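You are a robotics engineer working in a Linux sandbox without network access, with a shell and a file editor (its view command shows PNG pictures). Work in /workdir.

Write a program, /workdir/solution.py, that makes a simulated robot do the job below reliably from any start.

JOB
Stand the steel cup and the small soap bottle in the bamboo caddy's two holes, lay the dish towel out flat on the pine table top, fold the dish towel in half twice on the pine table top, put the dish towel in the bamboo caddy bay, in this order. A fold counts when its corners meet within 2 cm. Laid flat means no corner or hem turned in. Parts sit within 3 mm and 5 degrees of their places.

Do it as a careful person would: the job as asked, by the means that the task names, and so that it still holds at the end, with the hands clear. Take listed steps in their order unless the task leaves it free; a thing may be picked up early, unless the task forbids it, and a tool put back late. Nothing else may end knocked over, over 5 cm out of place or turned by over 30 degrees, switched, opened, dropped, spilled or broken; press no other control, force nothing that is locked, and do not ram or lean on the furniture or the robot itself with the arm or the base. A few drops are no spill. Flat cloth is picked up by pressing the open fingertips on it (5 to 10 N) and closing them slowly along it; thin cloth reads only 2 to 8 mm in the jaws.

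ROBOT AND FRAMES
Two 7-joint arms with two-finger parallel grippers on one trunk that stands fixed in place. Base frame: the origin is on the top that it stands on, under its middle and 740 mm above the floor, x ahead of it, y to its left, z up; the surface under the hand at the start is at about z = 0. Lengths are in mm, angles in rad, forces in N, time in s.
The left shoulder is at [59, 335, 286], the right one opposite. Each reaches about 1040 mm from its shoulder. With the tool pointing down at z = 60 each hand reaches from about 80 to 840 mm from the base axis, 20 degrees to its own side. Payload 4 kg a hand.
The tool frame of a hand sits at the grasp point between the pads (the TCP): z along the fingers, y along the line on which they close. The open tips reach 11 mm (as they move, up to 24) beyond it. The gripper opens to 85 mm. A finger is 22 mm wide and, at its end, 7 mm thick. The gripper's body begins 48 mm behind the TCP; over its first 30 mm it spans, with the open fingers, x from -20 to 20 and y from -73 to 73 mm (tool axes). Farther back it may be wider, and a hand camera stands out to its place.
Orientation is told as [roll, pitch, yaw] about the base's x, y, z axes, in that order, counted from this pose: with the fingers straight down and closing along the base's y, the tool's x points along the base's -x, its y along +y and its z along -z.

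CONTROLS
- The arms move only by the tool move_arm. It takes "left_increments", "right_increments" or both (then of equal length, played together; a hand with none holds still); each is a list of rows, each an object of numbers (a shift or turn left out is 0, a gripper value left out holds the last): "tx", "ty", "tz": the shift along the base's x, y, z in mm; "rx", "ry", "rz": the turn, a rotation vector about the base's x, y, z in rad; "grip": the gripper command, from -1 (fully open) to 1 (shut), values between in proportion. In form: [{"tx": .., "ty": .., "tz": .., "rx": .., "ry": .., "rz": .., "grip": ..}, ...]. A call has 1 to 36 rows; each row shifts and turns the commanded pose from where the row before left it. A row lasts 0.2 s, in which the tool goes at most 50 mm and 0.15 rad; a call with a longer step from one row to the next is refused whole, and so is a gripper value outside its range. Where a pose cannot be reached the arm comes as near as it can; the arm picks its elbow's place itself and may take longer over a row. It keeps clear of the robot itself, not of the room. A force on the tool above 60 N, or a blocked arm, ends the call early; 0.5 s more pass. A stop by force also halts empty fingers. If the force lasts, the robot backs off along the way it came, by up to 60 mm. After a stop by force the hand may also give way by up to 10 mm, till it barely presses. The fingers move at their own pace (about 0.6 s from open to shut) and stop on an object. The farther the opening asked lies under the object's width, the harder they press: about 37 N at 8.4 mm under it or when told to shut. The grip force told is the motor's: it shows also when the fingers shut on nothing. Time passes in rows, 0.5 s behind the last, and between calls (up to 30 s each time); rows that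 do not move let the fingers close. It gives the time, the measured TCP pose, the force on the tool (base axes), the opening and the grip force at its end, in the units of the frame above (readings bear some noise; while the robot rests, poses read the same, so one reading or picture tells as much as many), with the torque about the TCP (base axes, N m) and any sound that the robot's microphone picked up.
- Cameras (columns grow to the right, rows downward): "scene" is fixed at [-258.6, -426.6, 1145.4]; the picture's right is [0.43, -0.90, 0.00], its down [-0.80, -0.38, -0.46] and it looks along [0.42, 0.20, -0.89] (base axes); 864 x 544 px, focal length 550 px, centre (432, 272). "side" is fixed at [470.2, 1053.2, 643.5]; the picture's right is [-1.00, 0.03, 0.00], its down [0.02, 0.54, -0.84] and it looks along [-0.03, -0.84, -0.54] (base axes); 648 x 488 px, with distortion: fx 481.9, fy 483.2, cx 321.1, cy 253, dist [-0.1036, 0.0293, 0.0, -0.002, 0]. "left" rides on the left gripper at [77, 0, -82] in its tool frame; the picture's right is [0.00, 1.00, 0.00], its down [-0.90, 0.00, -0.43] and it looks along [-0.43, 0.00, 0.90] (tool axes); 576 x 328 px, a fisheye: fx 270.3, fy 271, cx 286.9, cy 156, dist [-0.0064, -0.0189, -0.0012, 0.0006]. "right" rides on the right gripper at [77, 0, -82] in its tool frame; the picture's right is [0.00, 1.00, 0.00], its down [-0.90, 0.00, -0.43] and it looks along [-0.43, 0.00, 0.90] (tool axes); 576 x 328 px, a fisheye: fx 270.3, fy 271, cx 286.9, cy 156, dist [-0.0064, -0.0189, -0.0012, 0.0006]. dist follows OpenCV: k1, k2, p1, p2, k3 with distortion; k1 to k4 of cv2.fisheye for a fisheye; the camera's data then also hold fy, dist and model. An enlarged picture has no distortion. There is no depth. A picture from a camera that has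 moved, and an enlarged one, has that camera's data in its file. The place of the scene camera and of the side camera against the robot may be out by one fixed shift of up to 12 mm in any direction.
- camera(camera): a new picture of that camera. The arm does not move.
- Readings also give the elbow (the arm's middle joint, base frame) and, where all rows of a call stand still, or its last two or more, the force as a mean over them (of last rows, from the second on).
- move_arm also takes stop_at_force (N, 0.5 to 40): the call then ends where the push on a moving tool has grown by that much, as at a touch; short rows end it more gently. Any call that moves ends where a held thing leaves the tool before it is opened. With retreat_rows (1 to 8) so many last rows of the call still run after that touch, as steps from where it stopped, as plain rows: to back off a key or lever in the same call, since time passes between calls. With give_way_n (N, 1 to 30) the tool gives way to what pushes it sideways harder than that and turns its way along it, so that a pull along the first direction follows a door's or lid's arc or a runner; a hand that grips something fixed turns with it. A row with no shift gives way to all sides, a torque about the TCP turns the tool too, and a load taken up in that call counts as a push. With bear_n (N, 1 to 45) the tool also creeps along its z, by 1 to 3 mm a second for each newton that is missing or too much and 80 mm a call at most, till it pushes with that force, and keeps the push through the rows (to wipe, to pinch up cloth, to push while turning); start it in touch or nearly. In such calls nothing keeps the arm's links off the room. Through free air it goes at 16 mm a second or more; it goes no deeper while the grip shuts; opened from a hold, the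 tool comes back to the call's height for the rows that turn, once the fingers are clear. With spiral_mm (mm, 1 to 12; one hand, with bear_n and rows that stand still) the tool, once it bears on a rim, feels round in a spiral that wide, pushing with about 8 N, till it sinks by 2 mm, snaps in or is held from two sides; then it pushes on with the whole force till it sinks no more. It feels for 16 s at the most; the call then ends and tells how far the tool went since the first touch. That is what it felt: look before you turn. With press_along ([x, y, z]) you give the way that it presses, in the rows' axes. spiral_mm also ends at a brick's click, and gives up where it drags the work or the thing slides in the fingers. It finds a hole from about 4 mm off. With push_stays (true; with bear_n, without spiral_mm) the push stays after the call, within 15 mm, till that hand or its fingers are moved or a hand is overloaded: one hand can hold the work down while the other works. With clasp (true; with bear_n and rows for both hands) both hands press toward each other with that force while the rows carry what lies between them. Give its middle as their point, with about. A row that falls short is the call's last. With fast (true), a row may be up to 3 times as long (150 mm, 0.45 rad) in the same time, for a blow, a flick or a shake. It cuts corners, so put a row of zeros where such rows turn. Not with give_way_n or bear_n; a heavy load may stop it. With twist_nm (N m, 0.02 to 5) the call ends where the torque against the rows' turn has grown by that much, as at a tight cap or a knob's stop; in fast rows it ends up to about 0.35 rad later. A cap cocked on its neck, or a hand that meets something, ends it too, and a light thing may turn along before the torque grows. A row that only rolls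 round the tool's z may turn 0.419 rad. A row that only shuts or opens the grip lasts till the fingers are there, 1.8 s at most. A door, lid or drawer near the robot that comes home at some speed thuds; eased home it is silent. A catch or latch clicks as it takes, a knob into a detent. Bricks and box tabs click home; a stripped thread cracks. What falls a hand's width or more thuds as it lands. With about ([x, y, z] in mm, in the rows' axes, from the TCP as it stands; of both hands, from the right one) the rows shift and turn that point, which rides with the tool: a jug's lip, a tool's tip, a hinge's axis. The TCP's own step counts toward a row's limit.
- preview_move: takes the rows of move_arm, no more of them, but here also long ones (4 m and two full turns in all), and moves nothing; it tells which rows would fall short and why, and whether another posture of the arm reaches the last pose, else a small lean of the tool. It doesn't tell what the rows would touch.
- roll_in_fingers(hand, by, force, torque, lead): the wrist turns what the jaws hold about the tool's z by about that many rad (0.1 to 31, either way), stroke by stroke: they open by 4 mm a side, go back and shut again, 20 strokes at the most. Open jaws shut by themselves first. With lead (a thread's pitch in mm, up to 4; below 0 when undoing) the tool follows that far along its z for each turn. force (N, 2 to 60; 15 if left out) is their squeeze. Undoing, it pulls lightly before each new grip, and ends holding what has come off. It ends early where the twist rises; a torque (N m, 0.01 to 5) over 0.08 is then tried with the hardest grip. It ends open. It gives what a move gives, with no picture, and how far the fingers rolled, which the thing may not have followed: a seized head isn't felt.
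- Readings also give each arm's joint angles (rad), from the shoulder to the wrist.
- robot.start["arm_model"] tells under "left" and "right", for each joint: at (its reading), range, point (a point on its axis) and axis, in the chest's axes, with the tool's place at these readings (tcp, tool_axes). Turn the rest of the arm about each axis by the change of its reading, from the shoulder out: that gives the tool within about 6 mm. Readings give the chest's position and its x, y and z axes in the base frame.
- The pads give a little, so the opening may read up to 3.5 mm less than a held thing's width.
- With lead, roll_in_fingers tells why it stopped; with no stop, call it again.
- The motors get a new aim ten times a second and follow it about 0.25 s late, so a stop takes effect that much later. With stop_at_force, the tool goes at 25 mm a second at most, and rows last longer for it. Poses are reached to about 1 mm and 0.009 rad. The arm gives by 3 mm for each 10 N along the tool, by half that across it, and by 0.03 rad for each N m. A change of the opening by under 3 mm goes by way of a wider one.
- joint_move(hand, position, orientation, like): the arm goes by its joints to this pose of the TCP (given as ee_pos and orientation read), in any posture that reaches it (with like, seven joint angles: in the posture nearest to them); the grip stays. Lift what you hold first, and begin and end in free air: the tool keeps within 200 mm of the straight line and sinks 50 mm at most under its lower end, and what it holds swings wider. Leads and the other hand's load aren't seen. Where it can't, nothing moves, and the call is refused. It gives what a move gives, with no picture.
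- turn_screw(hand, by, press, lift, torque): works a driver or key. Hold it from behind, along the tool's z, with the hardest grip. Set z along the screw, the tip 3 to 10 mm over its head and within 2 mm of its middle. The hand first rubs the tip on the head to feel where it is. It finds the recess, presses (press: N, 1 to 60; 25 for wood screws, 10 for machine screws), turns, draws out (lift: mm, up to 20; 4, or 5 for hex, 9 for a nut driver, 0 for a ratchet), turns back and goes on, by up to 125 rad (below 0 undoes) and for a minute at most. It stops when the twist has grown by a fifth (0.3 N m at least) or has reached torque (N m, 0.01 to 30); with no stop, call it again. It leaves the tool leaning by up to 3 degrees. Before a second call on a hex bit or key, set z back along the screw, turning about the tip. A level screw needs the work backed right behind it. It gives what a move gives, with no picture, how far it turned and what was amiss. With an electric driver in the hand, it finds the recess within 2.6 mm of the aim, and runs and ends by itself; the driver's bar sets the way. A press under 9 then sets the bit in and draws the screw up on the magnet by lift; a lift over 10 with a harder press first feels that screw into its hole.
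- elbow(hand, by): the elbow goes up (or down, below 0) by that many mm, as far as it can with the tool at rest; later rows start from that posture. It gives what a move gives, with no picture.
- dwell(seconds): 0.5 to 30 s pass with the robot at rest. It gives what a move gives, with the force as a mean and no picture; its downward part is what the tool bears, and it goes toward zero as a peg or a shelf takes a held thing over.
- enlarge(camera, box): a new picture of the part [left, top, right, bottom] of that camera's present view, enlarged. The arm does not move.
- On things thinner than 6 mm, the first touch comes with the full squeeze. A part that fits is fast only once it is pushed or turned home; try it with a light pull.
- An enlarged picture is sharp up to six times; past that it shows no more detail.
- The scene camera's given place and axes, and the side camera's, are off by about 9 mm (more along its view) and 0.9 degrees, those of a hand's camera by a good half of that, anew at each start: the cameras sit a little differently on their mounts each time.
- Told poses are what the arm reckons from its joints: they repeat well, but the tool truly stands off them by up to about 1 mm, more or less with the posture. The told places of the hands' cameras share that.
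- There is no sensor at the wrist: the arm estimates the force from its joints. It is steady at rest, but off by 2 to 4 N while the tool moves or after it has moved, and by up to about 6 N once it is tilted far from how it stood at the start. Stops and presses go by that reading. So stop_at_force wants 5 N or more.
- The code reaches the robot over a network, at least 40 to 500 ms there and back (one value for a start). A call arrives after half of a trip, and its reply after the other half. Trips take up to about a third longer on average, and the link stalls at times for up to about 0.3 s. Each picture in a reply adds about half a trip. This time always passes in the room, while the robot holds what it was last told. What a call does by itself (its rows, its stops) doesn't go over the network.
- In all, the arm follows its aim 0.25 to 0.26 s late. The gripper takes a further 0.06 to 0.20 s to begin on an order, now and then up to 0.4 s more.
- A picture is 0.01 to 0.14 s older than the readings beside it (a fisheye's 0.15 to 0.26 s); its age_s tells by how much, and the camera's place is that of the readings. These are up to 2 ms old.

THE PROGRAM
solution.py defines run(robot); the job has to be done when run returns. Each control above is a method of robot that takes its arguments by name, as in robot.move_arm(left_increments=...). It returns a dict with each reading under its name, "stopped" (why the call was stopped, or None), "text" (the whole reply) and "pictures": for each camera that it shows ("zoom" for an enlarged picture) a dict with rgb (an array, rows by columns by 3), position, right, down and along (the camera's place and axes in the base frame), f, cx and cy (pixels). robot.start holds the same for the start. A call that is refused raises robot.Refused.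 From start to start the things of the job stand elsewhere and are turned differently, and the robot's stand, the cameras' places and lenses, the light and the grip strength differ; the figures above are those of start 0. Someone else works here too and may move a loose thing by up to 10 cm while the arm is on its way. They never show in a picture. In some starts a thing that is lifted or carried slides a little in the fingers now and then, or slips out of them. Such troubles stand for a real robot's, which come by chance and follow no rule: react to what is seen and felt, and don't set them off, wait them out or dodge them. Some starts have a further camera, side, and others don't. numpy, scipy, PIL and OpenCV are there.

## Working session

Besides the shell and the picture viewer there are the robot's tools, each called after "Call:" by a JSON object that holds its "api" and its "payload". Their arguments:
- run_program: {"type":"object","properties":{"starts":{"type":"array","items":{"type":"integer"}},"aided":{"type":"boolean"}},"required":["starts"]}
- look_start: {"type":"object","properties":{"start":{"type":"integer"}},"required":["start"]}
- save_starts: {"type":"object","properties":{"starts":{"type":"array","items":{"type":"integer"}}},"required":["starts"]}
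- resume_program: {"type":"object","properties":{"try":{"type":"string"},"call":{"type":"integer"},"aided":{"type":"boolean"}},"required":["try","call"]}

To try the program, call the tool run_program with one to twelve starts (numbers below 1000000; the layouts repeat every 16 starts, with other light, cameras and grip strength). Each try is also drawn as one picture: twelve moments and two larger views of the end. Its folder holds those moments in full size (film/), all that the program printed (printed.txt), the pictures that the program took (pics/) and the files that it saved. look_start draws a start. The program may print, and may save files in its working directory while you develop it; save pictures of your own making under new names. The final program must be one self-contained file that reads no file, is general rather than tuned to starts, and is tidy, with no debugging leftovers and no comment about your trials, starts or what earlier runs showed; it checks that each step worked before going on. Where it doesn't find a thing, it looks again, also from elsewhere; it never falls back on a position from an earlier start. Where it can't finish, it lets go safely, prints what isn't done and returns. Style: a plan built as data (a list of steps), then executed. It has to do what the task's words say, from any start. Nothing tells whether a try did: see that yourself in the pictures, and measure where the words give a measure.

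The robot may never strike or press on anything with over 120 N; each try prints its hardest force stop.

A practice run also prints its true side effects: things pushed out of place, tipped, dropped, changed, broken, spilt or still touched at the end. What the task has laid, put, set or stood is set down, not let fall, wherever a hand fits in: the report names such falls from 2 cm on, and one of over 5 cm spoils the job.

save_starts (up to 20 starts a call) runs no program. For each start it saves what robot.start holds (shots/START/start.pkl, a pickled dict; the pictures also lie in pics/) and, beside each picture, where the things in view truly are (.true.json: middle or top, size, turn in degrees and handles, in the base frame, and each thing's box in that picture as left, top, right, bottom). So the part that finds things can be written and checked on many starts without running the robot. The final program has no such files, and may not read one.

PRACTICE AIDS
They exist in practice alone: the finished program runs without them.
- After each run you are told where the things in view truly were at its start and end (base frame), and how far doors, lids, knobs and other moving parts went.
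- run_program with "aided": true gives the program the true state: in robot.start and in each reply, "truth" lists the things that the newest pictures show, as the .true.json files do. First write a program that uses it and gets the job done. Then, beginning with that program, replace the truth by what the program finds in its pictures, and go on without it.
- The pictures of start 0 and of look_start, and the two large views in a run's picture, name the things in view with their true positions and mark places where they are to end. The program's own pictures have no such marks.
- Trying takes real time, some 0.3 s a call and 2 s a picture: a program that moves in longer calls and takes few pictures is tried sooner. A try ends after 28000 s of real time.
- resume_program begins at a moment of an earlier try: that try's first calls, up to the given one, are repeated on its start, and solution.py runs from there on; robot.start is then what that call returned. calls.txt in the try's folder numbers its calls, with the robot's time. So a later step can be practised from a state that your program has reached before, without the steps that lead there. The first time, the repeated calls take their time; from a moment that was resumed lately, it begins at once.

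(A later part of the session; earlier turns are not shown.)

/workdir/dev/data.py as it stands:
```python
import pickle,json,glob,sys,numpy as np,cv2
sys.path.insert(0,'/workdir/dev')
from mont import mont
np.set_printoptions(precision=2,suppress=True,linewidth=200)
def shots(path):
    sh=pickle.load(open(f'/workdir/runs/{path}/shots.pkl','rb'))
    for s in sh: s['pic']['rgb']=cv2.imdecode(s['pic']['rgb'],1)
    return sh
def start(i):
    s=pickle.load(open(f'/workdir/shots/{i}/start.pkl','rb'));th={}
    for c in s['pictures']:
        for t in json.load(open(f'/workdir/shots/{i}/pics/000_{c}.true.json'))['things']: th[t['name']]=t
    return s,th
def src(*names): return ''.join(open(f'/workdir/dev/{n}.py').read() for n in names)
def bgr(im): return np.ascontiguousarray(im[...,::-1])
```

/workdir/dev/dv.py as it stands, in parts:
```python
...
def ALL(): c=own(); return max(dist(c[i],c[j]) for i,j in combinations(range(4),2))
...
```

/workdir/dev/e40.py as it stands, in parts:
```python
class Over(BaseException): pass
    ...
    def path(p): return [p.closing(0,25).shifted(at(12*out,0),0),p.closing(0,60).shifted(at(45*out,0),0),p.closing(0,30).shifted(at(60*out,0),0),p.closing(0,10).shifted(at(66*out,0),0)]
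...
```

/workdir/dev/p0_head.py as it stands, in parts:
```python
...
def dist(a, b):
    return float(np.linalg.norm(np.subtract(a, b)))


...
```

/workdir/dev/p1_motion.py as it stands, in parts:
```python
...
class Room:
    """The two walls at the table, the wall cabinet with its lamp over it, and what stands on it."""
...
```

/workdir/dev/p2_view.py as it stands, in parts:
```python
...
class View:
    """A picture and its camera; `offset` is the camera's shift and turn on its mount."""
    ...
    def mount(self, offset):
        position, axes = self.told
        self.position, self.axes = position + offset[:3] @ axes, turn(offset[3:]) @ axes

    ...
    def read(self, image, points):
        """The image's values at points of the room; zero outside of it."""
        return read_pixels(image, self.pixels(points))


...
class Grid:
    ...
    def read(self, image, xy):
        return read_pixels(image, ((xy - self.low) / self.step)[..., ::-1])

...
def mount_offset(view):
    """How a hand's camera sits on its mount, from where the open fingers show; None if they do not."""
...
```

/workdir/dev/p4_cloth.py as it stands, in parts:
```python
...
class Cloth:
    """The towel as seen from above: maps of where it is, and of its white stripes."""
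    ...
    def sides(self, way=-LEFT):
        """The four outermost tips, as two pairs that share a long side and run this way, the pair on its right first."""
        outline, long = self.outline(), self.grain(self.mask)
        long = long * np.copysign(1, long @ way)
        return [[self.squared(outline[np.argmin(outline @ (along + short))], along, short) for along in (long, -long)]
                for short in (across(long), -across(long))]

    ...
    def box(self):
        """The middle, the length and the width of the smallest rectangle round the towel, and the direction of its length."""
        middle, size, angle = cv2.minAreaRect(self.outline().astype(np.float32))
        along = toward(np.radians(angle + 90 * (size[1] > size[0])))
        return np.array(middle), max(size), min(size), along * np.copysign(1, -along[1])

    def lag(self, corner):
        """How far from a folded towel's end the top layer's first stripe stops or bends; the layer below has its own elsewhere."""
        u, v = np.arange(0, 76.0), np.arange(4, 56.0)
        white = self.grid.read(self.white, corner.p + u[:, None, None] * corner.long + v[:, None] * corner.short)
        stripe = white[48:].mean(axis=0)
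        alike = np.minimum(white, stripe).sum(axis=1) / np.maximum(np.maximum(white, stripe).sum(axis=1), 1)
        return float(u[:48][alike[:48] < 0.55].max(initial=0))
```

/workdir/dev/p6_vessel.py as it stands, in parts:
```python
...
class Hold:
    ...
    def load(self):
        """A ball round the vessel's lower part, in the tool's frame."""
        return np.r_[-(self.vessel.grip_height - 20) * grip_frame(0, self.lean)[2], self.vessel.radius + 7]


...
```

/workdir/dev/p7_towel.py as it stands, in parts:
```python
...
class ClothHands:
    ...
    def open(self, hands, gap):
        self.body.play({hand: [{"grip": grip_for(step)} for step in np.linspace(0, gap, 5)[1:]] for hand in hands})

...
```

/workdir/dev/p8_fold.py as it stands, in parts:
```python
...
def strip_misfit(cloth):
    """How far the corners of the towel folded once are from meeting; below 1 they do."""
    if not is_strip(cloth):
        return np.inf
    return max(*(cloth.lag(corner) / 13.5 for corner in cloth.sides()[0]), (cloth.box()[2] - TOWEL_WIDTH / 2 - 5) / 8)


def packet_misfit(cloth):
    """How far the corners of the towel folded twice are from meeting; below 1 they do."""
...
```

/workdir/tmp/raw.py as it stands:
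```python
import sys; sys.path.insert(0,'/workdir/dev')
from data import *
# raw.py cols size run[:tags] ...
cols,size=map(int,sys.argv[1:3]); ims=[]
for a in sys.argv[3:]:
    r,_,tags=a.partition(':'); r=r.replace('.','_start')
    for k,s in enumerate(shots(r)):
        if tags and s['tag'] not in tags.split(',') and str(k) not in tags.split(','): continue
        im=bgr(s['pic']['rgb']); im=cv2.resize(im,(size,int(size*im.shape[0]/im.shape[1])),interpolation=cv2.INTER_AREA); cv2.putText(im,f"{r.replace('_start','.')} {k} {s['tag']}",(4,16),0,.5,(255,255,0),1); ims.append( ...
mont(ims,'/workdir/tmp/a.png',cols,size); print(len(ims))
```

```bash
cd /workdir; cat > tmp/cm.py <<'EOF'
exec(open('/workdir/tmp/ff.py').read().split('for r,T,ves')[0])
import os,re,pickle
note=lambda *a:None
out=[]
for r in sorted(glob.glob('/workdir/runs/04[6789]_start*')):
    r=os.path.basename(r)
    try: L=open('/workdir/runs/'+r+'/notes.txt').read().splitlines()
    except Exception: continue
    S=shots(r); T=next((t['top'] for s in S for t in s['truth'] or [] if t['name']=='pine table top'),None)
    if T is None: continue
    room=Room(T[0]+390,T[1]-613); stage=9
    for l in L:
        m=re.match(r'(== )?(\w+) #(\d+) @(\d+) (\d+) ((?:-?\d+ -?\d+ -?\d+\|?){4}) o ([\d.]+) top (\d+) P (\d+) (\d+) ALL (\d+) ?(.*)',l)
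        if not m: continue
        c=np.array([p.split() for p in m[6].split('|')],int)
        if m[2]=='spread':
            o=np.argsort(c[:,0]); nr,fr=o[:2],o[2:]; nl,nr_=nr[np.argsort(-c[nr,1])]; fl,fr_=fr[np.argsort(-c[fr,1])]; order=[fl,nl,nr_,fr_]; stage=0; continue
        kind={'strip':0,'fold1':0,'packet':1,'fold2':1}.get(m[2])
        if kind!=stage: continue
        stage+=1; c=c[order]; s=S[int(m[3])]
        if s['kind']!='enlarge': continue
        v=View(s['pic'],gap=s['state'][s['cam']+'_finger_gap']); o=mount_offset(v); v.mount(np.zeros(6) if o is None else o)
        cl=Cloth([v],room); out.append((r,int(m[3]),kind,c,cl))
pickle.dump([(r,k,kind,c,dict(mask=cl.mask,white=cl.white.astype(np.float16),cover=cl.cover.astype(np.float16),seen=cl.seen>0,area=cl.area,share=cl.share,room=(cl.grid.xy[0,0],cl.grid.xy[-1,-1]),grid=vars(cl.grid))) for r,k,kind,c,cl in out],open('/workdir/tmp/cm.pkl','wb'))
for kind in (0,1):
  for r,k,kd,c,cl in out:
    if kd!=kind: continue
    b=cl.box(); near=cl.sides()[0]; far=cl.sides()[1]
    if kind==0: print(r[:3],r[-3:],k,'L',c[1]-c[0],'R',c[2]-c[3],'box %.0f %.0f'%b[1:3],'near %.0f far %.0f'%(dist(near[0].p,near[1].p),dist(far[0].p,far[1].p)),'w',*[round(dist(a.p,z.p)) for a,z in zip(near,far)],'lag',*[cl.lag(x) for x in near],'m%.2f'%strip_misfit(cl))
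    else: print(r[:3],r[-3:],k,'ALL',round(max(dist(a,z) for a,z in combinations(c,2))),round(max(dist(a,z) for a,z in combinations(c[:,:2],2))),*(c[1:]-c[0]),'box %.0f %.0f'%b[1:3],'lag',cl.lag(near[0]),'blunt %.1f'%near[0].blunt,'m%.2f'%packet_misfit(cl))
EOF
time python3 tmp/cm.py | tr -s ' '
```

```text
046 273 17 L [-4 -8 8] R [-5 -6 5] box 423 154 near 419 far 419 w 143 149 lag 4.0 0.0 m0.40
046 274 18 L [-2 -5 11] R [-5 -6 5] box 423 153 near 421 far 416 w 147 146 lag 2.0 2.0 m0.28
046 275 17 L [-4 7 13] R [-7 3 0] box 424 153 near 418 far 418 w 145 148 lag 2.0 0.0 m0.31
046 276 18 L [ 1 -3 20] R [-1 -6 5] box 423 153 near 423 far 419 w 142 147 lag 21.0 2.0 m1.56
046 277 17 L [ 0 3 18] R [-4 -4 1] box 419 155 near 418 far 420 w 150 149 lag 0.0 2.0 m0.61
046 278 17 L [-1 -8 15] R [-5 -7 5] box 424 153 near 420 far 416 w 149 146 lag 3.0 1.0 m0.31
046 280 17 L [-6 -4 12] R [-5 -7 1] box 423 153 near 420 far 415 w 145 149 lag 2.0 3.0 m0.37
046 281 18 L [-4 -3 7] R [-6 -6 3] box 426 153 near 423 far 420 w 148 135 lag 2.0 5.0 m0.37
046 282 13 L [ 0 -5 9] R [-3 -6 6] box 422 153 near 419 far 421 w 147 144 lag 2.0 0.0 m0.31
046 284 19 L [ 1 -20 12] R [ -5 -12 0] box 418 156 near 419 far 409 w 146 143 lag 5.0 2.0 m0.69
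046 286 18 L [ 5 -8 18] R [-1 -5 4] box 420 151 near 420 far 418 w 148 144 lag 1.0 3.0 m0.22
046 288 18 L [ 4 -10 18] R [-5 -5 4] box 426 155 near 422 far 416 w 149 149 lag 4.0 1.0 m0.61
047 290 25 L [ 4 -7 18] R [-5 -2 5] box 424 153 near 420 far 419 w 147 147 lag 2.0 3.0 m0.31
047 290 51 L [-3 8 6] R [-33 10 0] box 426 162 near 425 far 413 w 144 158 lag 5.0 14.0 m1.43
047 290 62 L [-8 -6 10] R [ 0 -7 5] box 424 154 near 418 far 415 w 140 146 lag 27.0 1.0 m2.00
047 291 27 L [-7 -4 8] R [-5 -1 5] box 426 156 near 423 far 422 w 148 148 lag 1.0 2.0 m0.63
047 292 27 L [-9 -1 11] R [-5 -5 4] box 425 154 near 420 far 419 w 148 147 lag 2.0 3.0 m0.44
047 294 27 L [ 5 -6 16] R [-5 -4 2] box 422 155 near 420 far 416 w 149 150 lag 1.0 2.0 m0.62
047 296 28 L [ 1 -5 16] R [-4 -6 2] box 424 154 near 417 far 417 w 151 150 lag 0.0 1.0 m0.50
047 297 55 L [-1 -5 4] R [-23 -5 -2] box 425 152 near 426 far 416 w 146 156 lag 2.0 33.0 m2.44
047 298 21 L [-7 -6 9] R [-3 -3 2] box 419 152 near 421 far 417 w 148 144 lag 3.0 3.0 m0.24
047 298 51 L [-7 -5 1] R [-6 39 1] box 415 149 near 410 far 409 w 145 114 lag 1.0 21.0 m1.56
047 300 25 L [-53 15 -10] R [-58 11 0] box 424 171 near 410 far 421 w 164 157 lag 0.0 0.0 m2.56
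047 300 38 L [ 4 -13 18] R [ -5 -14 -5] box 422 153 near 413 far 416 w 146 146 lag 1.0 5.0 m0.37
049 304 15 L [ 7 -12 19] R [-2 -3 3] box 417 154 near 418 far 413 w 147 145 lag 3.0 1.0 m0.46
049 305 15 L [ 3 -11 17] R [-2 -4 5] box 427 154 near 420 far 420 w 142 147 lag 26.0 1.0 m1.93
049 305 49 L [-5 6 5] R [-4 8 0] box 426 154 near 426 far 417 w 146 137 lag 1.0 6.0 m0.44
049 306 15 L [-2 -3 15] R [-5 -3 2] box 422 154 near 421 far 417 w 145 146 lag 1.0 2.0 m0.41
049 307 19 L [-17 22 2] R [-10 10 14] box 423 154 near 417 far 414 w 145 150 lag 0.0 0.0 m0.50
049 310 15 L [-5 -4 9] R [-7 -4 6] box 428 153 near 420 far 418 w 143 148 lag 2.0 2.0 m0.34
049 312 22 L [ 9 -24 21] R [-1 -8 3] box 423 153 near 423 far 415 w 146 144 lag 11.0 3.0 m0.81
049 313 16 L [ 1 -3 13] R [-5 -2 2] box 420 152 near 419 far 414 w 146 146 lag 0.0 2.0 m0.15
049 318 14 L [-10 -20 13] R [ 4 -25 -18] box 429 153 near 435 far 413 w 146 137 lag 14.0 8.0 m1.04
046 273 23 ALL 14 12 [-5 -7 1] [-5 2 3] [ -2 -10 9] box 212 153 lag 9.0 blunt 3.3 m0.72
046 274 24 ALL 20 16 [-5 -5 1] [-4 2 4] [ -4 -14 14] box 210 150 lag 11.0 blunt 1.6 m0.88
046 275 23 ALL 13 11 [-6 7 1] [-2 5 3] [2 0 8] box 208 153 lag 4.0 blunt 1.1 m0.36
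046 276 24 ALL 207 207 [-1 -1 2] [17 -1 4] [ 37 -204 1] box 254 180 lag 32.0 blunt 2.1 minf
046 277 23 ALL 26 23 [-10 8 7] [-15 17 12] [-9 7 10] box 215 157 lag 7.0 blunt -1.6 m1.15
046 278 23 ALL 23 22 [-5 -6 2] [-11 6 4] [-13 -16 10] box 215 158 lag 19.0 blunt 4.4 m1.52
046 280 23 ALL 21 18 [-9 -4 2] [-3 6 3] [ -4 -12 14] box 212 156 lag 33.0 blunt 3.5 m2.64
046 281 24 ALL 16 12 [-5 -3 2] [-6 3 8] [-1 -8 14] box 213 151 lag 9.0 blunt 2.7 m0.74
046 282 19 ALL 208 207 [ 0 -6 6] [18 14 0] [ -5 -192 17] box 257 191 lag 34.0 blunt 11.9 minf
046 284 25 ALL 37 37 [ 3 -19 11] [-8 16 11] [ -1 -15 22] box 225 153 lag 43.0 blunt 2.6 m3.44
046 286 24 ALL 15 11 [-3 -4 10] [-4 -2 13] [-7 -8 11] box 207 152 lag 5.0 blunt 3.8 m0.63
046 288 24 ALL 31 31 [-7 -4 0] [-16 16 0] [ 0 26 0] box 213 162 lag 37.0 blunt 8.2 m2.96
047 290 31 ALL 20 18 [-6 -3 7] [-15 -5 8] [-13 -12 10] box 209 159 lag 7.0 blunt 2.6 m1.37
047 291 33 ALL 18 16 [-7 -4 1] [-6 5 2] [ -6 -11 10] box 214 156 lag 28.0 blunt 1.4 m2.24
047 292 33 ALL 59 57 [-11 -1 1] [-7 38 0] [ 5 54 13] box 230 160 lag 2.0 blunt 7.6 m3.31
047 294 33 ALL 21 21 [-3 -2 1] [-5 19 0] [ 1 16 9] box 217 156 lag 16.0 blunt 2.8 m1.37
047 296 54 ALL 182 182 [-4 -4 10] [-14 -4 11] [ -8 -182 5] box 244 171 lag 0.0 blunt 1.3 minf
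047 298 27 ALL 18 17 [-7 -5 2] [-16 6 5] [-16 -4 6] box 212 159 lag 9.0 blunt 1.3 m1.41
047 300 44 ALL 22 20 [-3 -4 3] [-2 16 12] [-3 -4 19] box 220 153 lag 17.0 blunt 0.8 m1.86
049 304 21 ALL 25 16 [-2 -3 5] [ 1 13 0] [-2 4 23] box 213 153 lag 8.0 blunt 6.7 m1.12
049 305 21 ALL 12 10 [-5 -9 6] [0 0 7] [-1 -7 8] box 210 156 lag 4.0 blunt 6.6 m1.10
049 305 55 ALL 175 174 [-5 6 2] [10 13 16] [ -28 -157 3] box 234 175 lag 0.0 blunt 2.9 m4.40
049 306 21 ALL 15 11 [-6 -3 1] [-3 4 2] [-2 -7 12] box 212 153 lag 7.0 blunt 4.7 m0.79
049 307 25 ALL 28 28 [-18 22 -2] [-10 23 8] [ 1 17 12] box 213 159 lag 9.0 blunt 0.1 m1.45
049 310 21 ALL 16 13 [-6 -5 0] [-7 1 1] [ -6 -11 10] box 210 154 lag 10.0 blunt 2.1 m0.80
049 312 28 ALL 212 212 [ -3 -11 12] [ 5 -6 24] [ 41 -208 -2] box 258 174 lag 29.0 blunt 5.3 minf
049 313 22 ALL 17 16 [-1 -2 1] [ 7 12 7] [ 6 -1 11] box 215 159 lag 12.0 blunt 8.9 m1.48
049 318 20 ALL 21 21 [-12 -17 3] [ -6 -12 5] [-6 0 1] box 220 151 lag 0.0 blunt 5.1 m1.82
real	0m54.904s
user	0m51.175s
sys	0m4.149s
```

```bash
cd /workdir; for f in runs/04[4-9]_start*/notes.txt; do awk -v n=${f:5:3}.${f:14:3} '/^\{/{v=$0} /^take/{t=$0} /^gap/{g=$2} /^grip2/{G=g;T=t;c=$7" "$8" "$9" "$10" "$11" "$12} /^land2/{on=1} /^== (packet|fold2)/{if(on){for(i=1;i<=NF;i++) if($i=="ALL") a=$(i+1); print n,"gap",G,"ALL",a,T,substr(v,14,14)} on=0}' $f; done | cut -c1-120; python3 tmp/raw.py 5 300 049.312:grip2,mid 049.305:grip2,mid 049.310:grip2,mid 046.276:grip2,mid 046.282:grip2,mid 047.296:grip2,mid  049.306:mid
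```

```text
044.240 gap [6.5] ALL 24 take left [529. 242.] -0.0 0 [6. 3.] , 'bite3': Bit
044.241 gap [4.4] ALL 58 take left [532. 208.] 0.0 0 [0. 0.] , 'bite3': Bit
044.243 gap [5.7] ALL 33 take left [520. 244.] -0.0 0 [0. 0.] , 'bite3': Bit
044.244 gap [6.8] ALL 31 take left [527. 344.] 0.0 0 [ 0. -1.] , 'bite3': Bit
044.246 gap [8.0] ALL 12 take left [519. 248.] -0.0 0 [0. 0.] , 'bite3': Bit
044.248 gap [6.5] ALL 42 take left [520. 249.] 0.0 0 [ 0. -2.] , 'bite3': Bit
044.250 gap [6.6] ALL 40 take left [536. 252.] -0.0 0 [0. 0.] , 'bite3': Bit
044.252 gap [10.8] ALL 186 take left [535. 348.] -0.1 0 [-12.  -4.] , 'bite3': Bit
044.254 gap [5.2] ALL 29 take left [530. 303.] 0.0 0 [-11.  -1.] , 'bite3': Bit
045.256 gap [6.7] ALL 13 take left [ 529. -186.] 0.0 0 [-1.  5.] , 'bite2': Bit
045.257 gap [2.0] ALL 204 take left [ 520. -202.] 0.0 0 [0. 1.] , 'bite2': Bit
045.258 gap [4.8] ALL 15 take left [ 514. -209.] 0.0 0 [0. 0.] , 'bite2': Bit
045.259 gap [2.3] ALL 31 take left [ 515. -180.] 0.0 0 [-1.  1.] , 'bite2': Bit
045.261 gap [3.6] ALL 54 take left [ 528. -211.] 0.0 0 [0. 3.] , 'bite2': Bit
045.262 gap [4.3] ALL 13 take left [ 519. -189.] -0.0 0 [-1.  1.] , 'bite2': Bit
045.264 gap [6.5] ALL 20 take left [ 529. -184.] 0.0 0 [0. 0.] , 'bite2': Bit
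045.266 gap [3.6] ALL 30 take left [ 528. -198.] -0.3 0.3 [-1.  3.] , 'bite2': Bit
045.268 gap [2.4] ALL 213 take left [526. -96.] -2.8 0.3 [0. 1.] , 'bite2': Bit
045.270 gap [5.7] ALL 12 take left [ 524. -134.] 0.0 0 [ 6. -3.] , 'bite2': Bit
045.272 gap [3.5] ALL 17 take left [ 520. -192.] 0.0 0 [0. 0.] , 'bite2': Bit
046.273 gap [6.8] ALL 14 take left [ 519. -205.] 0.0 0 [0. 1.] 
046.274 gap [5.6] ALL 20 take left [ 516. -205.] 0.0 0 [ 0. -2.] 
046.275 gap [6.4] ALL 13 take left [ 519. -185.] 0.0 0 [-1.  1.] 
046.276 gap [2.9] ALL 207 take left [520. -81.] 0.0 0 [0. 3.] 
046.277 gap [3.3] ALL 26 take left [ 523. -202.] -0.0 0 [-1.  3.] 
046.278 gap [3.6] ALL 23 take left [ 522. -186.] 0.0 0 [-1.  2.] 
046.280 gap [6.2] ALL 21 take left [ 516. -183.] 0.0 0 [ 0. -2.] 
046.281 gap [4.7] ALL 16 take left [ 515. -208.] -0.0 0 [1. 3.] 
046.282 gap [2.9] ALL 208 take left [ 520. -169.] 0.0 0 [ 0. -1.] 
046.284 gap [4.4] ALL 37 take left [520. -77.] 0.0 0 [0. 0.] 
046.286 gap [6.8] ALL 15 take left [ 518. -133.] -0.0 0 [ 0. -1.] 
046.288 gap [2.8] ALL 31 take left [ 525. -182.] 0.0 0 [0. 0.] 
047.290 gap [6.8] ALL 20 take left [ 523. -210.] 0.0 0 [0. 0.]  'bear2': 7, '
047.291 gap [4.0] ALL 18 take left [ 524. -191.] 0.0 0 [-3.  3.]  'bear2': 11, 
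047.292 gap [3.1] ALL 59 take left [520. -82.] 0.0 0 [0. 1.]  'bear2': 11, 
047.294 gap [3.3] ALL 21 take left [ 519. -185.] 0.0 0 [0. 0.]  'bear2': 7, '
047.296 gap [2.9] ALL 182 take left [ 522. -189.] -0.0 0 [0. 1.]  'bear2': 7, '
047.298 gap [4.8] ALL 18 take left [ 516. -183.] 0.0 0 [ 3. -3.]  'bear2': 7, '
047.300 gap [4.2] ALL 22 take left [522. -79.] -0.0 0 [-1.  0.]  'bear2': 7, '
049.304 gap [4.4] ALL 25 take left [ 519. -181.] 0.0 0 [ 0. -2.] 
049.305 gap [6.8] ALL 12 take left [ 524. -206.] 0.0 0 [-1.  1.] 
049.305 gap [12.4] ALL 175 take left [ 527. -209.] 0.0 0 [-1.  2.] 
049.306 gap [4.7] ALL 15 take left [ 520. -207.] 0.0 0 [0. 0.] 
049.307 gap [7.2] ALL 28 take left [ 518. -186.] 0.0 0 [0. 0.] 
049.310 gap [4.7] ALL 16 take left [ 524. -187.] 0.0 0 [2. 3.] 
049.312 gap [2.5] ALL 212 take left [ 524. -186.] 0.0 0 [0. 1.] 
049.313 gap [6.0] ALL 17 take left [ 515. -204.] 0.0 0 [ 1. -1.] 
049.318 gap [2.9] ALL 21 take left [ 550. -135.] 0.1 0 [10.  3.] 
15
```

View /workdir/tmp/a.png

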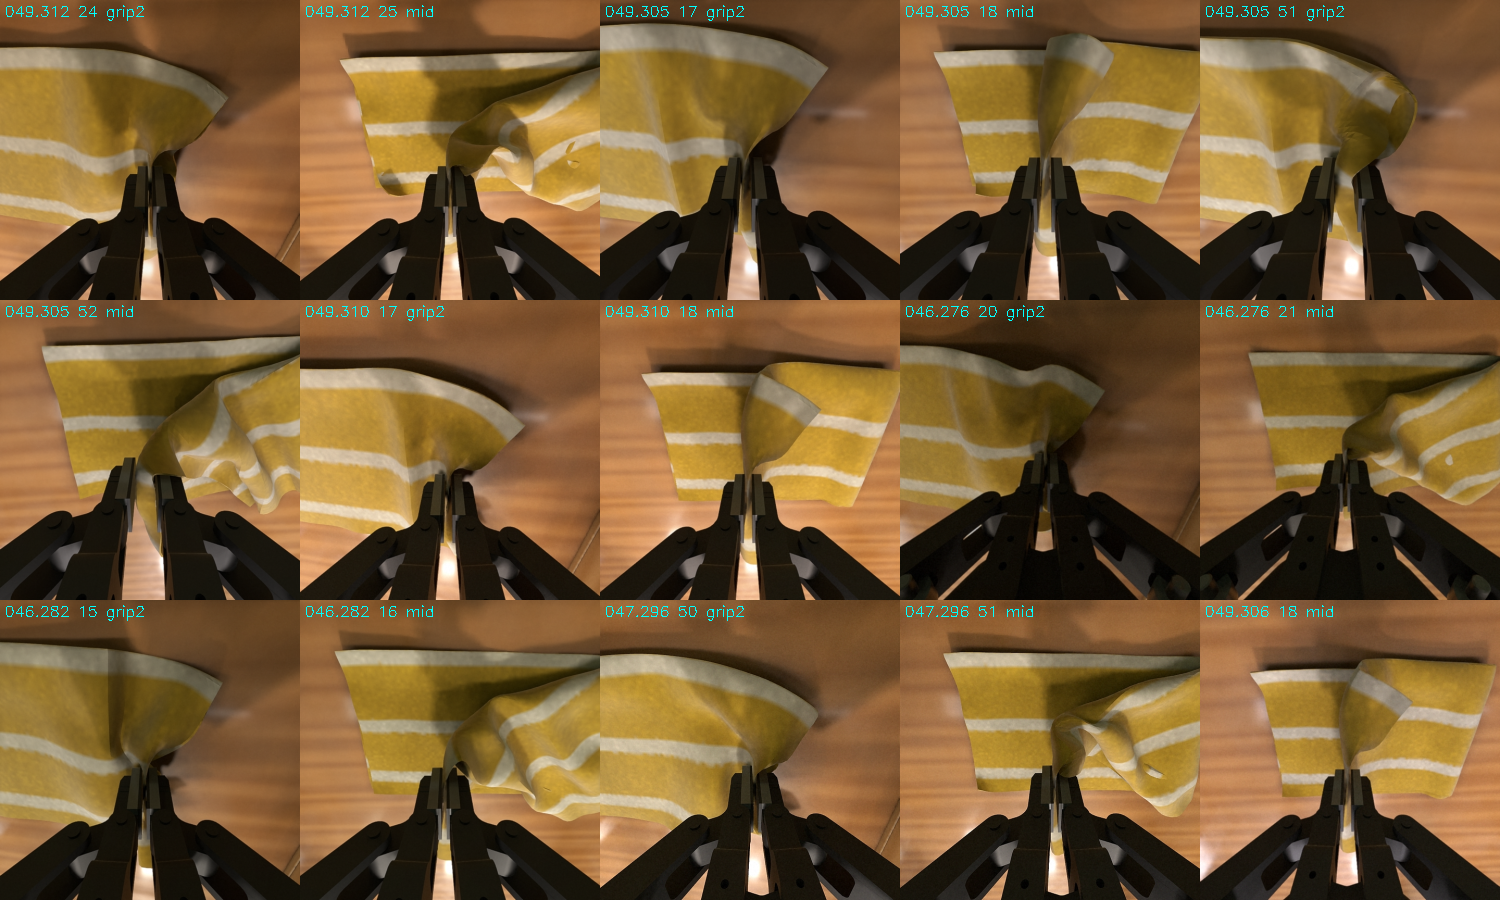

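```bash
cd /workdir; cat > tmp/g2.py <<'EOF'
import re,glob,numpy as np
R=[]
for d in sorted(glob.glob('/workdir/runs/04[5679]_start*')):
    try: L=open(d+'/notes.txt').read().splitlines()
    except Exception: continue
    st=None; g=None; row=None
    for l in L:
        if l.startswith('gap'): g=l[5:-1]
        m=re.match(r'(== )?(\w+) #(\d+) @(\d+) (\d+) ((?:-?\d+ -?\d+ -?\d+\|?){4}) o ([\d.]+) top (\d+) P (\d+) (\d+) ALL (\d+) ?(.*)',l)
        if not m: continue
        c=np.array([p.split() for p in m[6].split('|')],int)
        if m[2]=='spread':
            o=np.argsort(c[:,0]); nr,fr=o[:2],o[2:]; nl,nr_=nr[np.argsort(-c[nr,1])]; fl,fr_=fr[np.argsort(-c[fr,1])]; order=[fl,nl,nr_,fr_]; continue
        if m[2] in('strip','fold1'): st=c[order]
        if m[2]=='grip2' and st is not None: c=c[order]; row=[float(g),f"{d[14:].replace('_start','.')} @{m[4]} t{m[5]} R{st[2]-st[3]} top{c[2]-st[2]} bot{c[3]-st[3]} z{m[8]}"]
        if m[2] in('packet','fold2') and row: c=c[order]; R.append(row+[m[11],c[2,:2]-c[1,:2],c[3,:2]-c[2,:2]]); row=None
for r in sorted(R,key=lambda r:r[0]): print(*r)
EOF
python3 tmp/g2.py | tr -s ' '
```

```text
2.0 045.257 @111 t268 R[-2 -1 2] top[ 9 28 7] bot[ 9 27 0] z23 204 [ 5 -38] [ -25 -157]
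2.3 045.259 @109 t224 R[-3 0 2] top[ 8 31 5] bot[ 3 42 14] z25 31 [2 3] [ -6 -30]
2.4 045.268 @114 t319 R[-2 -7 2] top[-3 28 0] bot[-2 29 0] z25 213 [24 6] [ 23 -205]
2.5 049.312 @173 t383 R[-1 -8 3] top[ 5 37 11] bot[24 30 16] z31 212 [8 5] [ 36 -202]
2.8 046.288 @114 t245 R[-5 -5 4] top[ 5 28 17] bot[16 21 -2] z35 31 [-9 20] [16 10]
2.9 046.276 @121 t277 R[-1 -6 5] top[50 34 39] bot[27 17 0] z45 207 [18 0] [ 20 -203]
2.9 046.282 @84 t180 R[-3 -6 6] top[11 35 28] bot[29 20 21] z35 208 [18 20] [ -23 -206]
2.9 047.296 @237 t453 R[-4 -5 2] top[16 18 13] bot[14 21 -1] z30 182 [-10 0] [ 6 -178]
2.9 049.318 @83 t185 R[ 4 -25 -18] top[23 29 28] bot[22 21 24] z48 21 [6 5] [ 0 12]
3.1 047.292 @181 t439 R[-5 -5 4] top[ 5 37 6] bot[19 16 0] z33 59 [ 4 39] [12 16]
3.3 046.277 @117 t271 R[-4 -4 1] top[36 17 11] bot[28 19 2] z39 26 [-5 9] [ 6 -10]
3.3 047.294 @162 t384 R[-5 -4 2] top[20 13 23] bot[29 15 0] z39 21 [-2 21] [ 6 -3]
3.5 045.272 @91 t191 R[-5 5 1] top[18 19 12] bot[17 27 2] z36 17 [ 0 12] [10 -4]
3.6 045.261 @125 t262 R[ -7 -10 2] top[30 30 45] bot[20 34 34] z55 54 [-3 25] [ 23 -42]
3.6 045.266 @144 t320 R[ 7 11 20] top[26 27 15] bot[39 24 0] z37 30 [ 2 -13] [-14 -1]
3.6 046.278 @119 t249 R[-5 -7 5] top[ 5 28 -3] bot[ 5 25 3] z39 23 [-6 12] [ -2 -22]
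4.0 047.291 @165 t352 R[-5 -1 5] top[ 1 37 6] bot[15 25 0] z36 18 [1 9] [ 0 -16]
4.2 047.300 @207 t447 R[ -5 -14 -5] top[14 22 20] bot[13 17 0] z43 22 [ 1 20] [ -1 -20]
4.3 045.262 @111 t277 R[-5 -5 2] top[26 33 30] bot[16 29 12] z36 13 [ 2 13] [ 0 -9]
4.4 046.284 @121 t305 R[ -5 -12 0] top[ 9 25 20] bot[ 4 23 10] z44 37 [-11 35] [ 7 -31]
4.4 049.304 @115 t258 R[-2 -3 3] top[ 4 40 21] bot[ 3 34 13] z31 25 [ 3 16] [-3 -9]
4.7 046.281 @126 t307 R[-6 -6 3] top[ 8 31 26] bot[ 8 27 16] z32 16 [-1 6] [ 5 -11]
4.7 049.306 @113 t249 R[-5 -3 2] top[ 5 28 16] bot[ 3 27 7] z23 15 [3 7] [ 1 -11]
4.7 049.310 @118 t257 R[-7 -4 6] top[12 20 24] bot[ 8 16 9] z31 16 [-1 6] [ 1 -12]
4.8 045.258 @111 t218 R[-4 -5 2] top[ 3 26 19] bot[ 7 20 11] z32 15 [-4 2] [ 3 -6]
4.8 047.298 @124 t293 R[-3 -3 2] top[ 4 29 19] bot[ 6 25 13] z29 18 [-9 11] [ 0 -10]
5.6 046.274 @118 t256 R[-5 -6 5] top[ 8 28 14] bot[ 9 21 4] z27 20 [1 7] [ 0 -16]
5.7 045.270 @147 t325 R[-6 8 7] top[15 26 32] bot[15 25 2] z42 12 [-6 -2] [ 8 -3]
6.0 049.313 @120 t262 R[-5 -2 2] top[ 1 35 15] bot[ 4 34 12] z32 17 [ 8 14] [ -1 -13]
6.2 046.280 @110 t260 R[-5 -7 1] top[ 6 28 14] bot[ 7 24 3] z28 21 [ 6 10] [ -1 -18]
6.4 046.275 @111 t247 R[-7 3 0] top[ 6 31 26] bot[ 4 34 12] z27 13 [ 4 -2] [ 4 -5]
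6.5 045.264 @113 t242 R[-3 -4 2] top[ 8 25 19] bot[ 8 24 11] z27 20 [-9 -1] [ 2 -9]
6.7 045.256 @115 t260 R[-3 -4 1] top[10 18 21] bot[15 13 9] z25 13 [-6 2] [6 1]
6.8 046.273 @109 t257 R[-5 -6 5] top[ 9 27 16] bot[ 9 22 11] z24 14 [0 9] [ 3 -12]
6.8 046.286 @112 t248 R[-1 -5 4] top[ 8 39 34] bot[12 16 9] z39 15 [-1 2] [-3 -6]
6.8 047.290 @151 t345 R[-5 -2 5] top[11 22 24] bot[14 16 15] z30 20 [-9 -2] [ 2 -7]
6.8 049.305 @111 t236 R[-2 -4 5] top[ 7 26 21] bot[10 19 16] z27 12 [5 9] [-1 -7]
7.2 049.307 @142 t343 R[-10 10 14] top[ 5 19 6] bot[ 2 38 6] z30 28 [8 1] [11 -6]
12.4 049.305 @291 t623 R[-4 8 0] top[ 8 11 22] bot[11 19 8] z31 175 [15 7] [ -38 -170]
```

```bash
cd /workdir; for s in 305 306 304; do grep -E "^(== |pull|lay|fetch|TROUBLE)" runs/049_start$s/notes.txt | awk '{ if($1=="==") {a=""; for(i=1;i<=NF;i++) if($i~/^A[01]\./) a=$i; printf "%s%s t%s %s; ", substr($2,1,3),$3,$5,a} else printf "[%s] ",$0 }' | sed 's/  */ /g' | cut -c1-1500; echo; echo; done
```

```text
spr#1 t12 A0.25; [pull right [ 489. -115.] 114.0] spr#3 t55 A0.46; [lay ['right'] 42] spr#7 t115 A0.62; [lay ['left', 'right'] 42] spr#11 t179 A1.02; str#15 t220 A0.53; pac#21 t255 A0.26; bef#21 t255 A0.26; aft#26 t288 A0.28; bef#26 t288 A0.28; aft#31 t319 A0.29; spr#31 t319 A0.29; [pull left [477. 404.] peel 234.0] [TROUBLE the towel is not in the fingers] spr#33 t343 A0.29; [pull left [478. 398.] peel 234.0] spr#35 t371 A0.28; [pull right [ 482. -121.] peel 234.0] spr#37 t412 A0.32; [lay [] 52] spr#41 t476 A0.70; [lay ['left', 'right'] 42] spr#45 t549 A1.01; str#49 t606 A0.53; pac#55 t644 A0.28; 


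spr#1 t10 A0.19; [pull right [485. -70.] 114.0] spr#3 t50 A0.82; [lay [] 42] spr#7 t122 A0.94; [lay ['left', 'right'] 42] spr#11 t183 A1.03; str#15 t231 A0.53; pac#21 t274 A0.27; bef#21 t274 A0.27; aft#26 t322 A0.27; bef#26 t322 A0.27; aft#31 t367 A0.29; spr#31 t367 A0.29; [pull left [475. 418.] 114.0] [TROUBLE stopped in row 3 (left hand): the force on the tool passed its limit at 60 N (the readings are from after the stop); the commanded pose is now the measured one] spr#33 t397 A0.28; [pull left [476. 425.] peel 234.0] spr#35 t423 A0.27; [pull left [483. -98.] peel 234.0] spr#37 t462 A0.28; [pull left [480. 399.] peel 234.0] spr#39 t494 A0.25; [pull left [479. -91.] peel 234.0] spr#41 t532 A0.33; [lay [] 52] spr#44 t594 A0.26; [pull left [470. 344.] 114.0] spr#46 t624 A0.26; [pull right [ 480. -200.] peel 234.0] 


spr#1 t9 A0.24; [pull right [478. -29.] 114.0] spr#3 t62 A0.72; [lay [] 42] spr#7 t126 A0.96; [lay ['left', 'right'] 42] spr#11 t194 A1.01; str#15 t242 A0.52; pac#21 t279 A0.26; bef#21 t279 A0.26; aft#26 t323 A0.26; bef#26 t323 A0.26; aft#31 t369 A0.26; bef#31 t369 A0.26; [TROUBLE the towel is not in the fingers] spr#33 t397 A0.26; [pull left [473. 470.] peel 234.0] spr#35 t434 A0.25; [pull right [484. -59.] 114.0] spr#37 t476 A0.36; [lay [] 42] spr#40 t550 A0.60; [lay [] 52] spr#43 t605 A0.79; [lay ['left', 'right'] 42] 
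```

```bash
cd /workdir; python3 tmp/raw.py 6 250 049.305:31,33,35,37,41 049.306:31,33,35,37,39,41,44,46 049.304:33,35,37,40,43; tail -n +1 runs/049_start306/notes.txt | grep -B3 "60 N" | cut -c1-200; python3 tmp/lamp.py 049_start306 | sed -n 1,3p | cut -c1-200; cat tmp/lamp.py
```

```text
18
pull left [475. 418.]  114.0
take left [451.  98.] -1.6 0 [-1.  1.]
gap [3.5]
TROUBLE stopped in row 3 (left hand): the force on the tool passed its limit at 60 N (the readings are from after the stop); the commanded pose is now the measured one
179 move_arm 392.2 stopped in row 3 (left hand): the force on the tool passed its limit a L [467.  97.  46.] e [408. 357. 521.] F [-5.  3.  2.] R [ 460. -309.  180.] e [ 172. -384.  688.] F [-1. -0. -
import pickle,sys,numpy as np
L=pickle.load(open(f'/workdir/runs/{sys.argv[1]}/log.pkl','rb'))
for k,e in enumerate(L):
    s=e['state']
    if 'left_elbow' not in s: continue
    hot=max(s['left_elbow'][2],s['right_elbow'][2])>585 and False
    if (s['stopped'] and not e['kw'].get('stop_at_force')) or (len(sys.argv)>2 and int(sys.argv[2])<=k<=int(sys.argv[3])):
        print(k,e['name'],s['time_s'],(s['stopped'] or '')[:70],'L',np.round(s['left_ee_pos']),'e',np.round(s['left_elbow']),'F',np.round(s['left_wrist_force']),'R',np.round(s['right_ee_pos']),'e',np.round(s['right_elbow']),'F',np.round(s['right_wrist_force']))
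```

View /workdir/tmp/a.png

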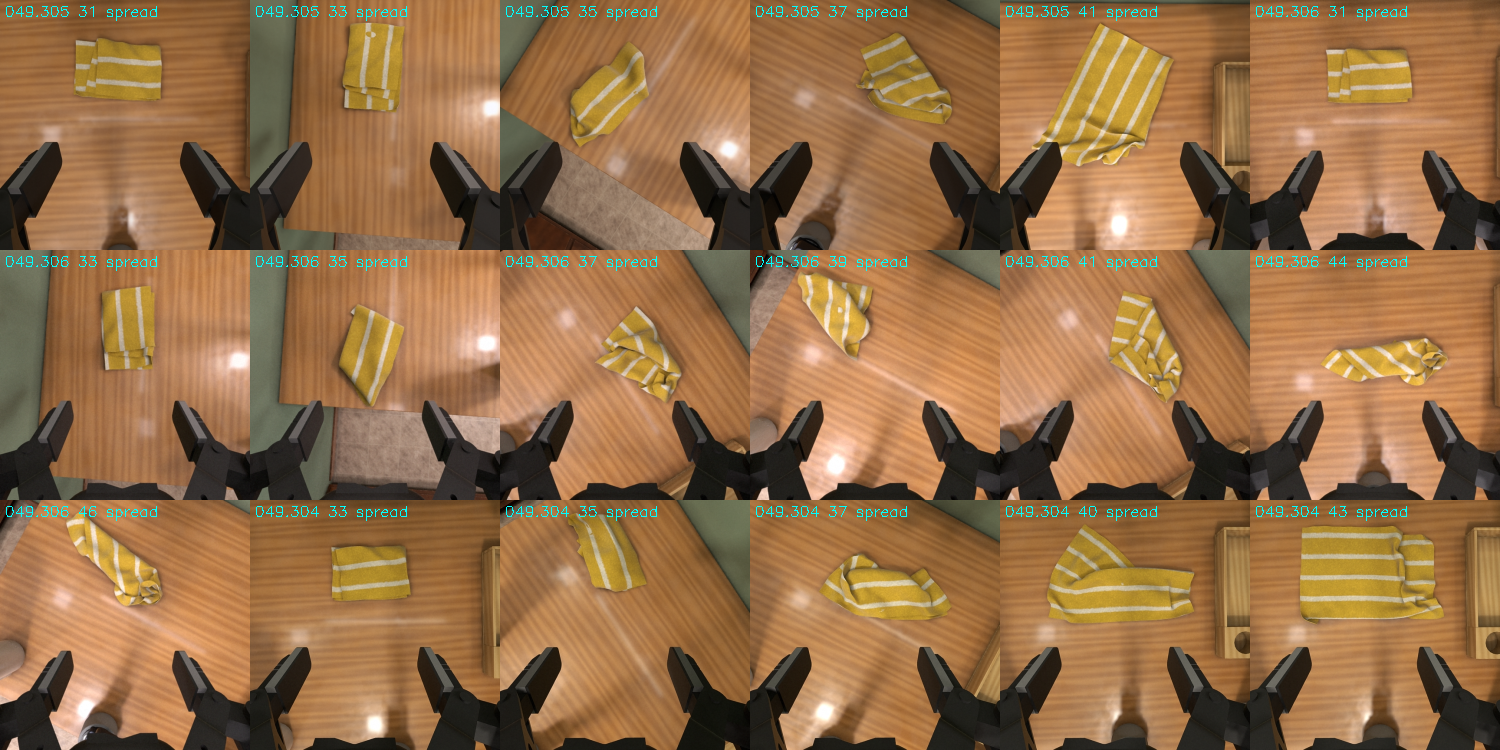

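```bash
cd /workdir; python3 - <<'EOF'
import pickle,numpy as np
L=pickle.load(open('runs/049_start306/log.pkl','rb'))
for k in range(175,183):
    e=L[k]; s=e['state']
    if 'left_elbow' not in s: print(k,e['name']); continue
    print(k,e['name'],s['time_s'],np.round(s['left_ee_pos']),np.round(s['left_orientation'],2),np.round(s['left_joint angles'],2),np.round(s['left_elbow']),np.round(s['left_wrist_force']),s['left_finger_gap'])
    if k==179: print([[round(v,2) for v in r.values()] for r in e['kw']['left_increments'][:5]], s['text'][:400])
EOF
```

```text
175 move_arm 378.3 [468.  99.  41.] [ 0.   -0.01  1.57] [-0.06  1.01 -1.    1.74  1.    1.01  0.23] [412. 359. 515.] [0. 0. 0.] 53.8
176 move_arm 380.1 [467.  99.  24.] [ 0.   -0.01  1.57] [-0.04  1.03 -0.97  1.75  1.03  0.97  0.21] [417. 354. 507.] [0. 1. 3.] 53.8
177 move_arm 389.3 [469.  98.  27.] [-0.   -0.    1.57] [-0.05  1.02 -0.97  1.75  1.03  0.97  0.21] [415. 355. 510.] [2. 1. 8.] 7.0
178 move_arm 391.1 [466. 100.  35.] [ 0.   -0.    1.57] [-0.05  1.01 -0.98  1.75  1.01  0.98  0.23] [412. 357. 515.] [ 0. -0. -0.] 3.5
179 move_arm 392.2 [467.  97.  46.] [ 0.   -0.    1.57] [-0.05  0.99 -1.    1.74  0.98  1.    0.24] [408. 357. 521.] [-5.  3.  2.] 3.5
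[[0.63, -0.9, 14.75, -0.0, -0.0, 0.0, 1.0], [0.63, -0.9, 14.75, -0.0, -0.0, 0.0, 1.0], [0.5, 21.33, 8.33, 0.0, 0.0, -0.11, 1.0], [0.5, 21.33, 8.33, 0.0, 0.0, -0.11, 1.0], [0.5, 21.33, 8.33, 0.0, 0.0, -0.11, 1.0]] time_s: 392.2
left_ee_pos: [467.1, 97.3, 46.3]
left_orientation: [0.002, -0.003, 1.567]
left_wrist_force: [-4.6, 2.6, 2.3]
left_torque: [0.07, 0.29, 0.03]
left_finger_gap: 3.5
left_finger_force: 39.0
left_joint angles: [-0.054, 0.991, -0.997, 1.738, 0.984, 1.004, 0.243]
left_elbow: [407.9, 357.1, 521.0]
right_ee_pos: [460.3, -309.3, 180.0]
right_orientation: [-0.002, 0.201, -3.14]
right_wrist_forc
180 move_arm 394.9 [467.  98. 109.] [ 0.   -0.    1.56] [-0.09  0.9  -1.07  1.68  0.87  1.12  0.34] [383. 367. 553.] [ 0. -0.  1.] 85.0
181 move_arm 397.2 [514. 177. 304.] [-0.    0.45  1.64] [-0.71  0.83 -1.54  1.51  0.54  1.25  0.75] [287. 538. 573.] [ 1. -0.  0.] 85.0
182 enlarge
```

```bash
cd /workdir; for s in 309 316 312; do grep -E "^(== |pull|lay|fetch|TROUBLE|taut)" runs/049_start$s/notes.txt | awk '{ if($1=="==") {a=""; for(i=1;i<=NF;i++) if($i~/^(A[01]\.|flaw)/) a=a" "$i; printf "%s%s t%s%s; ", substr($2,1,3),$3,$5,a} else printf "[%s] ",$0 }' | sed 's/  */ /g' | cut -c1-1800; echo; echo; done; python3 tmp/raw.py 8 200 049.309:spread 049.316:spread 049.312:spread
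```

```text
spr#1 t22 A0.23; [pull right [ 484. -112.] 114.0] spr#3 t60 A0.39; [lay [] 42] [taut 200] spr#6 t123 A0.61; [lay [] 42] [taut 180] spr#9 t179 A0.65; [lay ['left', 'right'] 42] [taut 190] [TROUBLE the right hand fell short of [362. -92. 32.]] [TROUBLE the right hand fell short of [395. -92. 110.]] spr#13 t243 A0.72; [lay [] 42] [taut 202] spr#16 t301 A0.76; [lay ['left', 'right'] 42] [taut 315] spr#20 t367 A0.72; [lay ['left', 'right'] 42] [taut 260] spr#24 t438 A0.71; [pull left [478. 369.] 234.0] spr#26 t476 A0.36; [TROUBLE the towel is not in the fingers] spr#29 t531 A0.36; [lay [] 42] [taut 289] spr#32 t600 A0.53; [lay ['left', 'right'] 42] [taut 315] 


spr#1 t11 A0.20; [pull left [499. 44.] 114.0] spr#3 t56 A0.32; [pull right [480. -76.] 114.0] spr#5 t102 A0.36; [lay [] 42] [taut 380] spr#9 t175 A0.53; [lay ['left'] 42] [taut 372] spr#14 t252 A0.57; [lay ['left', 'right'] 52] [taut 379] spr#18 t331 A0.45; [pull left [489. 543.] 234.0] spr#21 t369 A0.35; [lay [] 42] [taut 367] spr#24 t434 A0.39; [lay ['left'] 52] [taut 377] spr#28 t515 A0.40; [pull left [484. 521.] peel 234.0] spr#31 t552 A0.30; [pull left [470. -4.] peel 234.0] spr#34 t602 A0.33; [lay [] 52] [taut 270] 


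spr#1 t14 A0.25; [pull right [478. -87.] 114.0] spr#3 t57 A0.64; [lay [] 42] [taut 343] spr#6 t118 A0.96 flaw2.0; [lay ['left', 'right'] 42] [taut 324] spr#10 t187 A1.01 flaw2.4; [lay ['left', 'right'] 42] [taut 342] spr#14 t249 A1.01 flaw2.7; [lay ['left', 'right'] 42] [taut 346] spr#18 t316 A1.02 flaw2.2; str#22 t366 A0.53; pac#28 t403 A0.30; spr#28 t403 A0.30; [pull right [ 480. -176.] 114.0] spr#30 t433 A0.29; [pull left [488. 286.] peel 234.0] spr#32 t471 A0.21; [pull right [ 479. -138.] 114.0] spr#35 t514 A0.20; [pull left [478. 317.] 114.0] spr#38 t547 A0.20; [pull right [ 481. -142.] 114.0] [TROUBLE the towel is not in the fingers] spr#40 t576 A0.20; [pull right [ 481. -161.] peel 234.0] spr#42 t610 A0.21; [pull left [487. 262.] 114.0] spr#44 t635 A0.28; [pull right [ 480. -176.] 114.0] 


36
```

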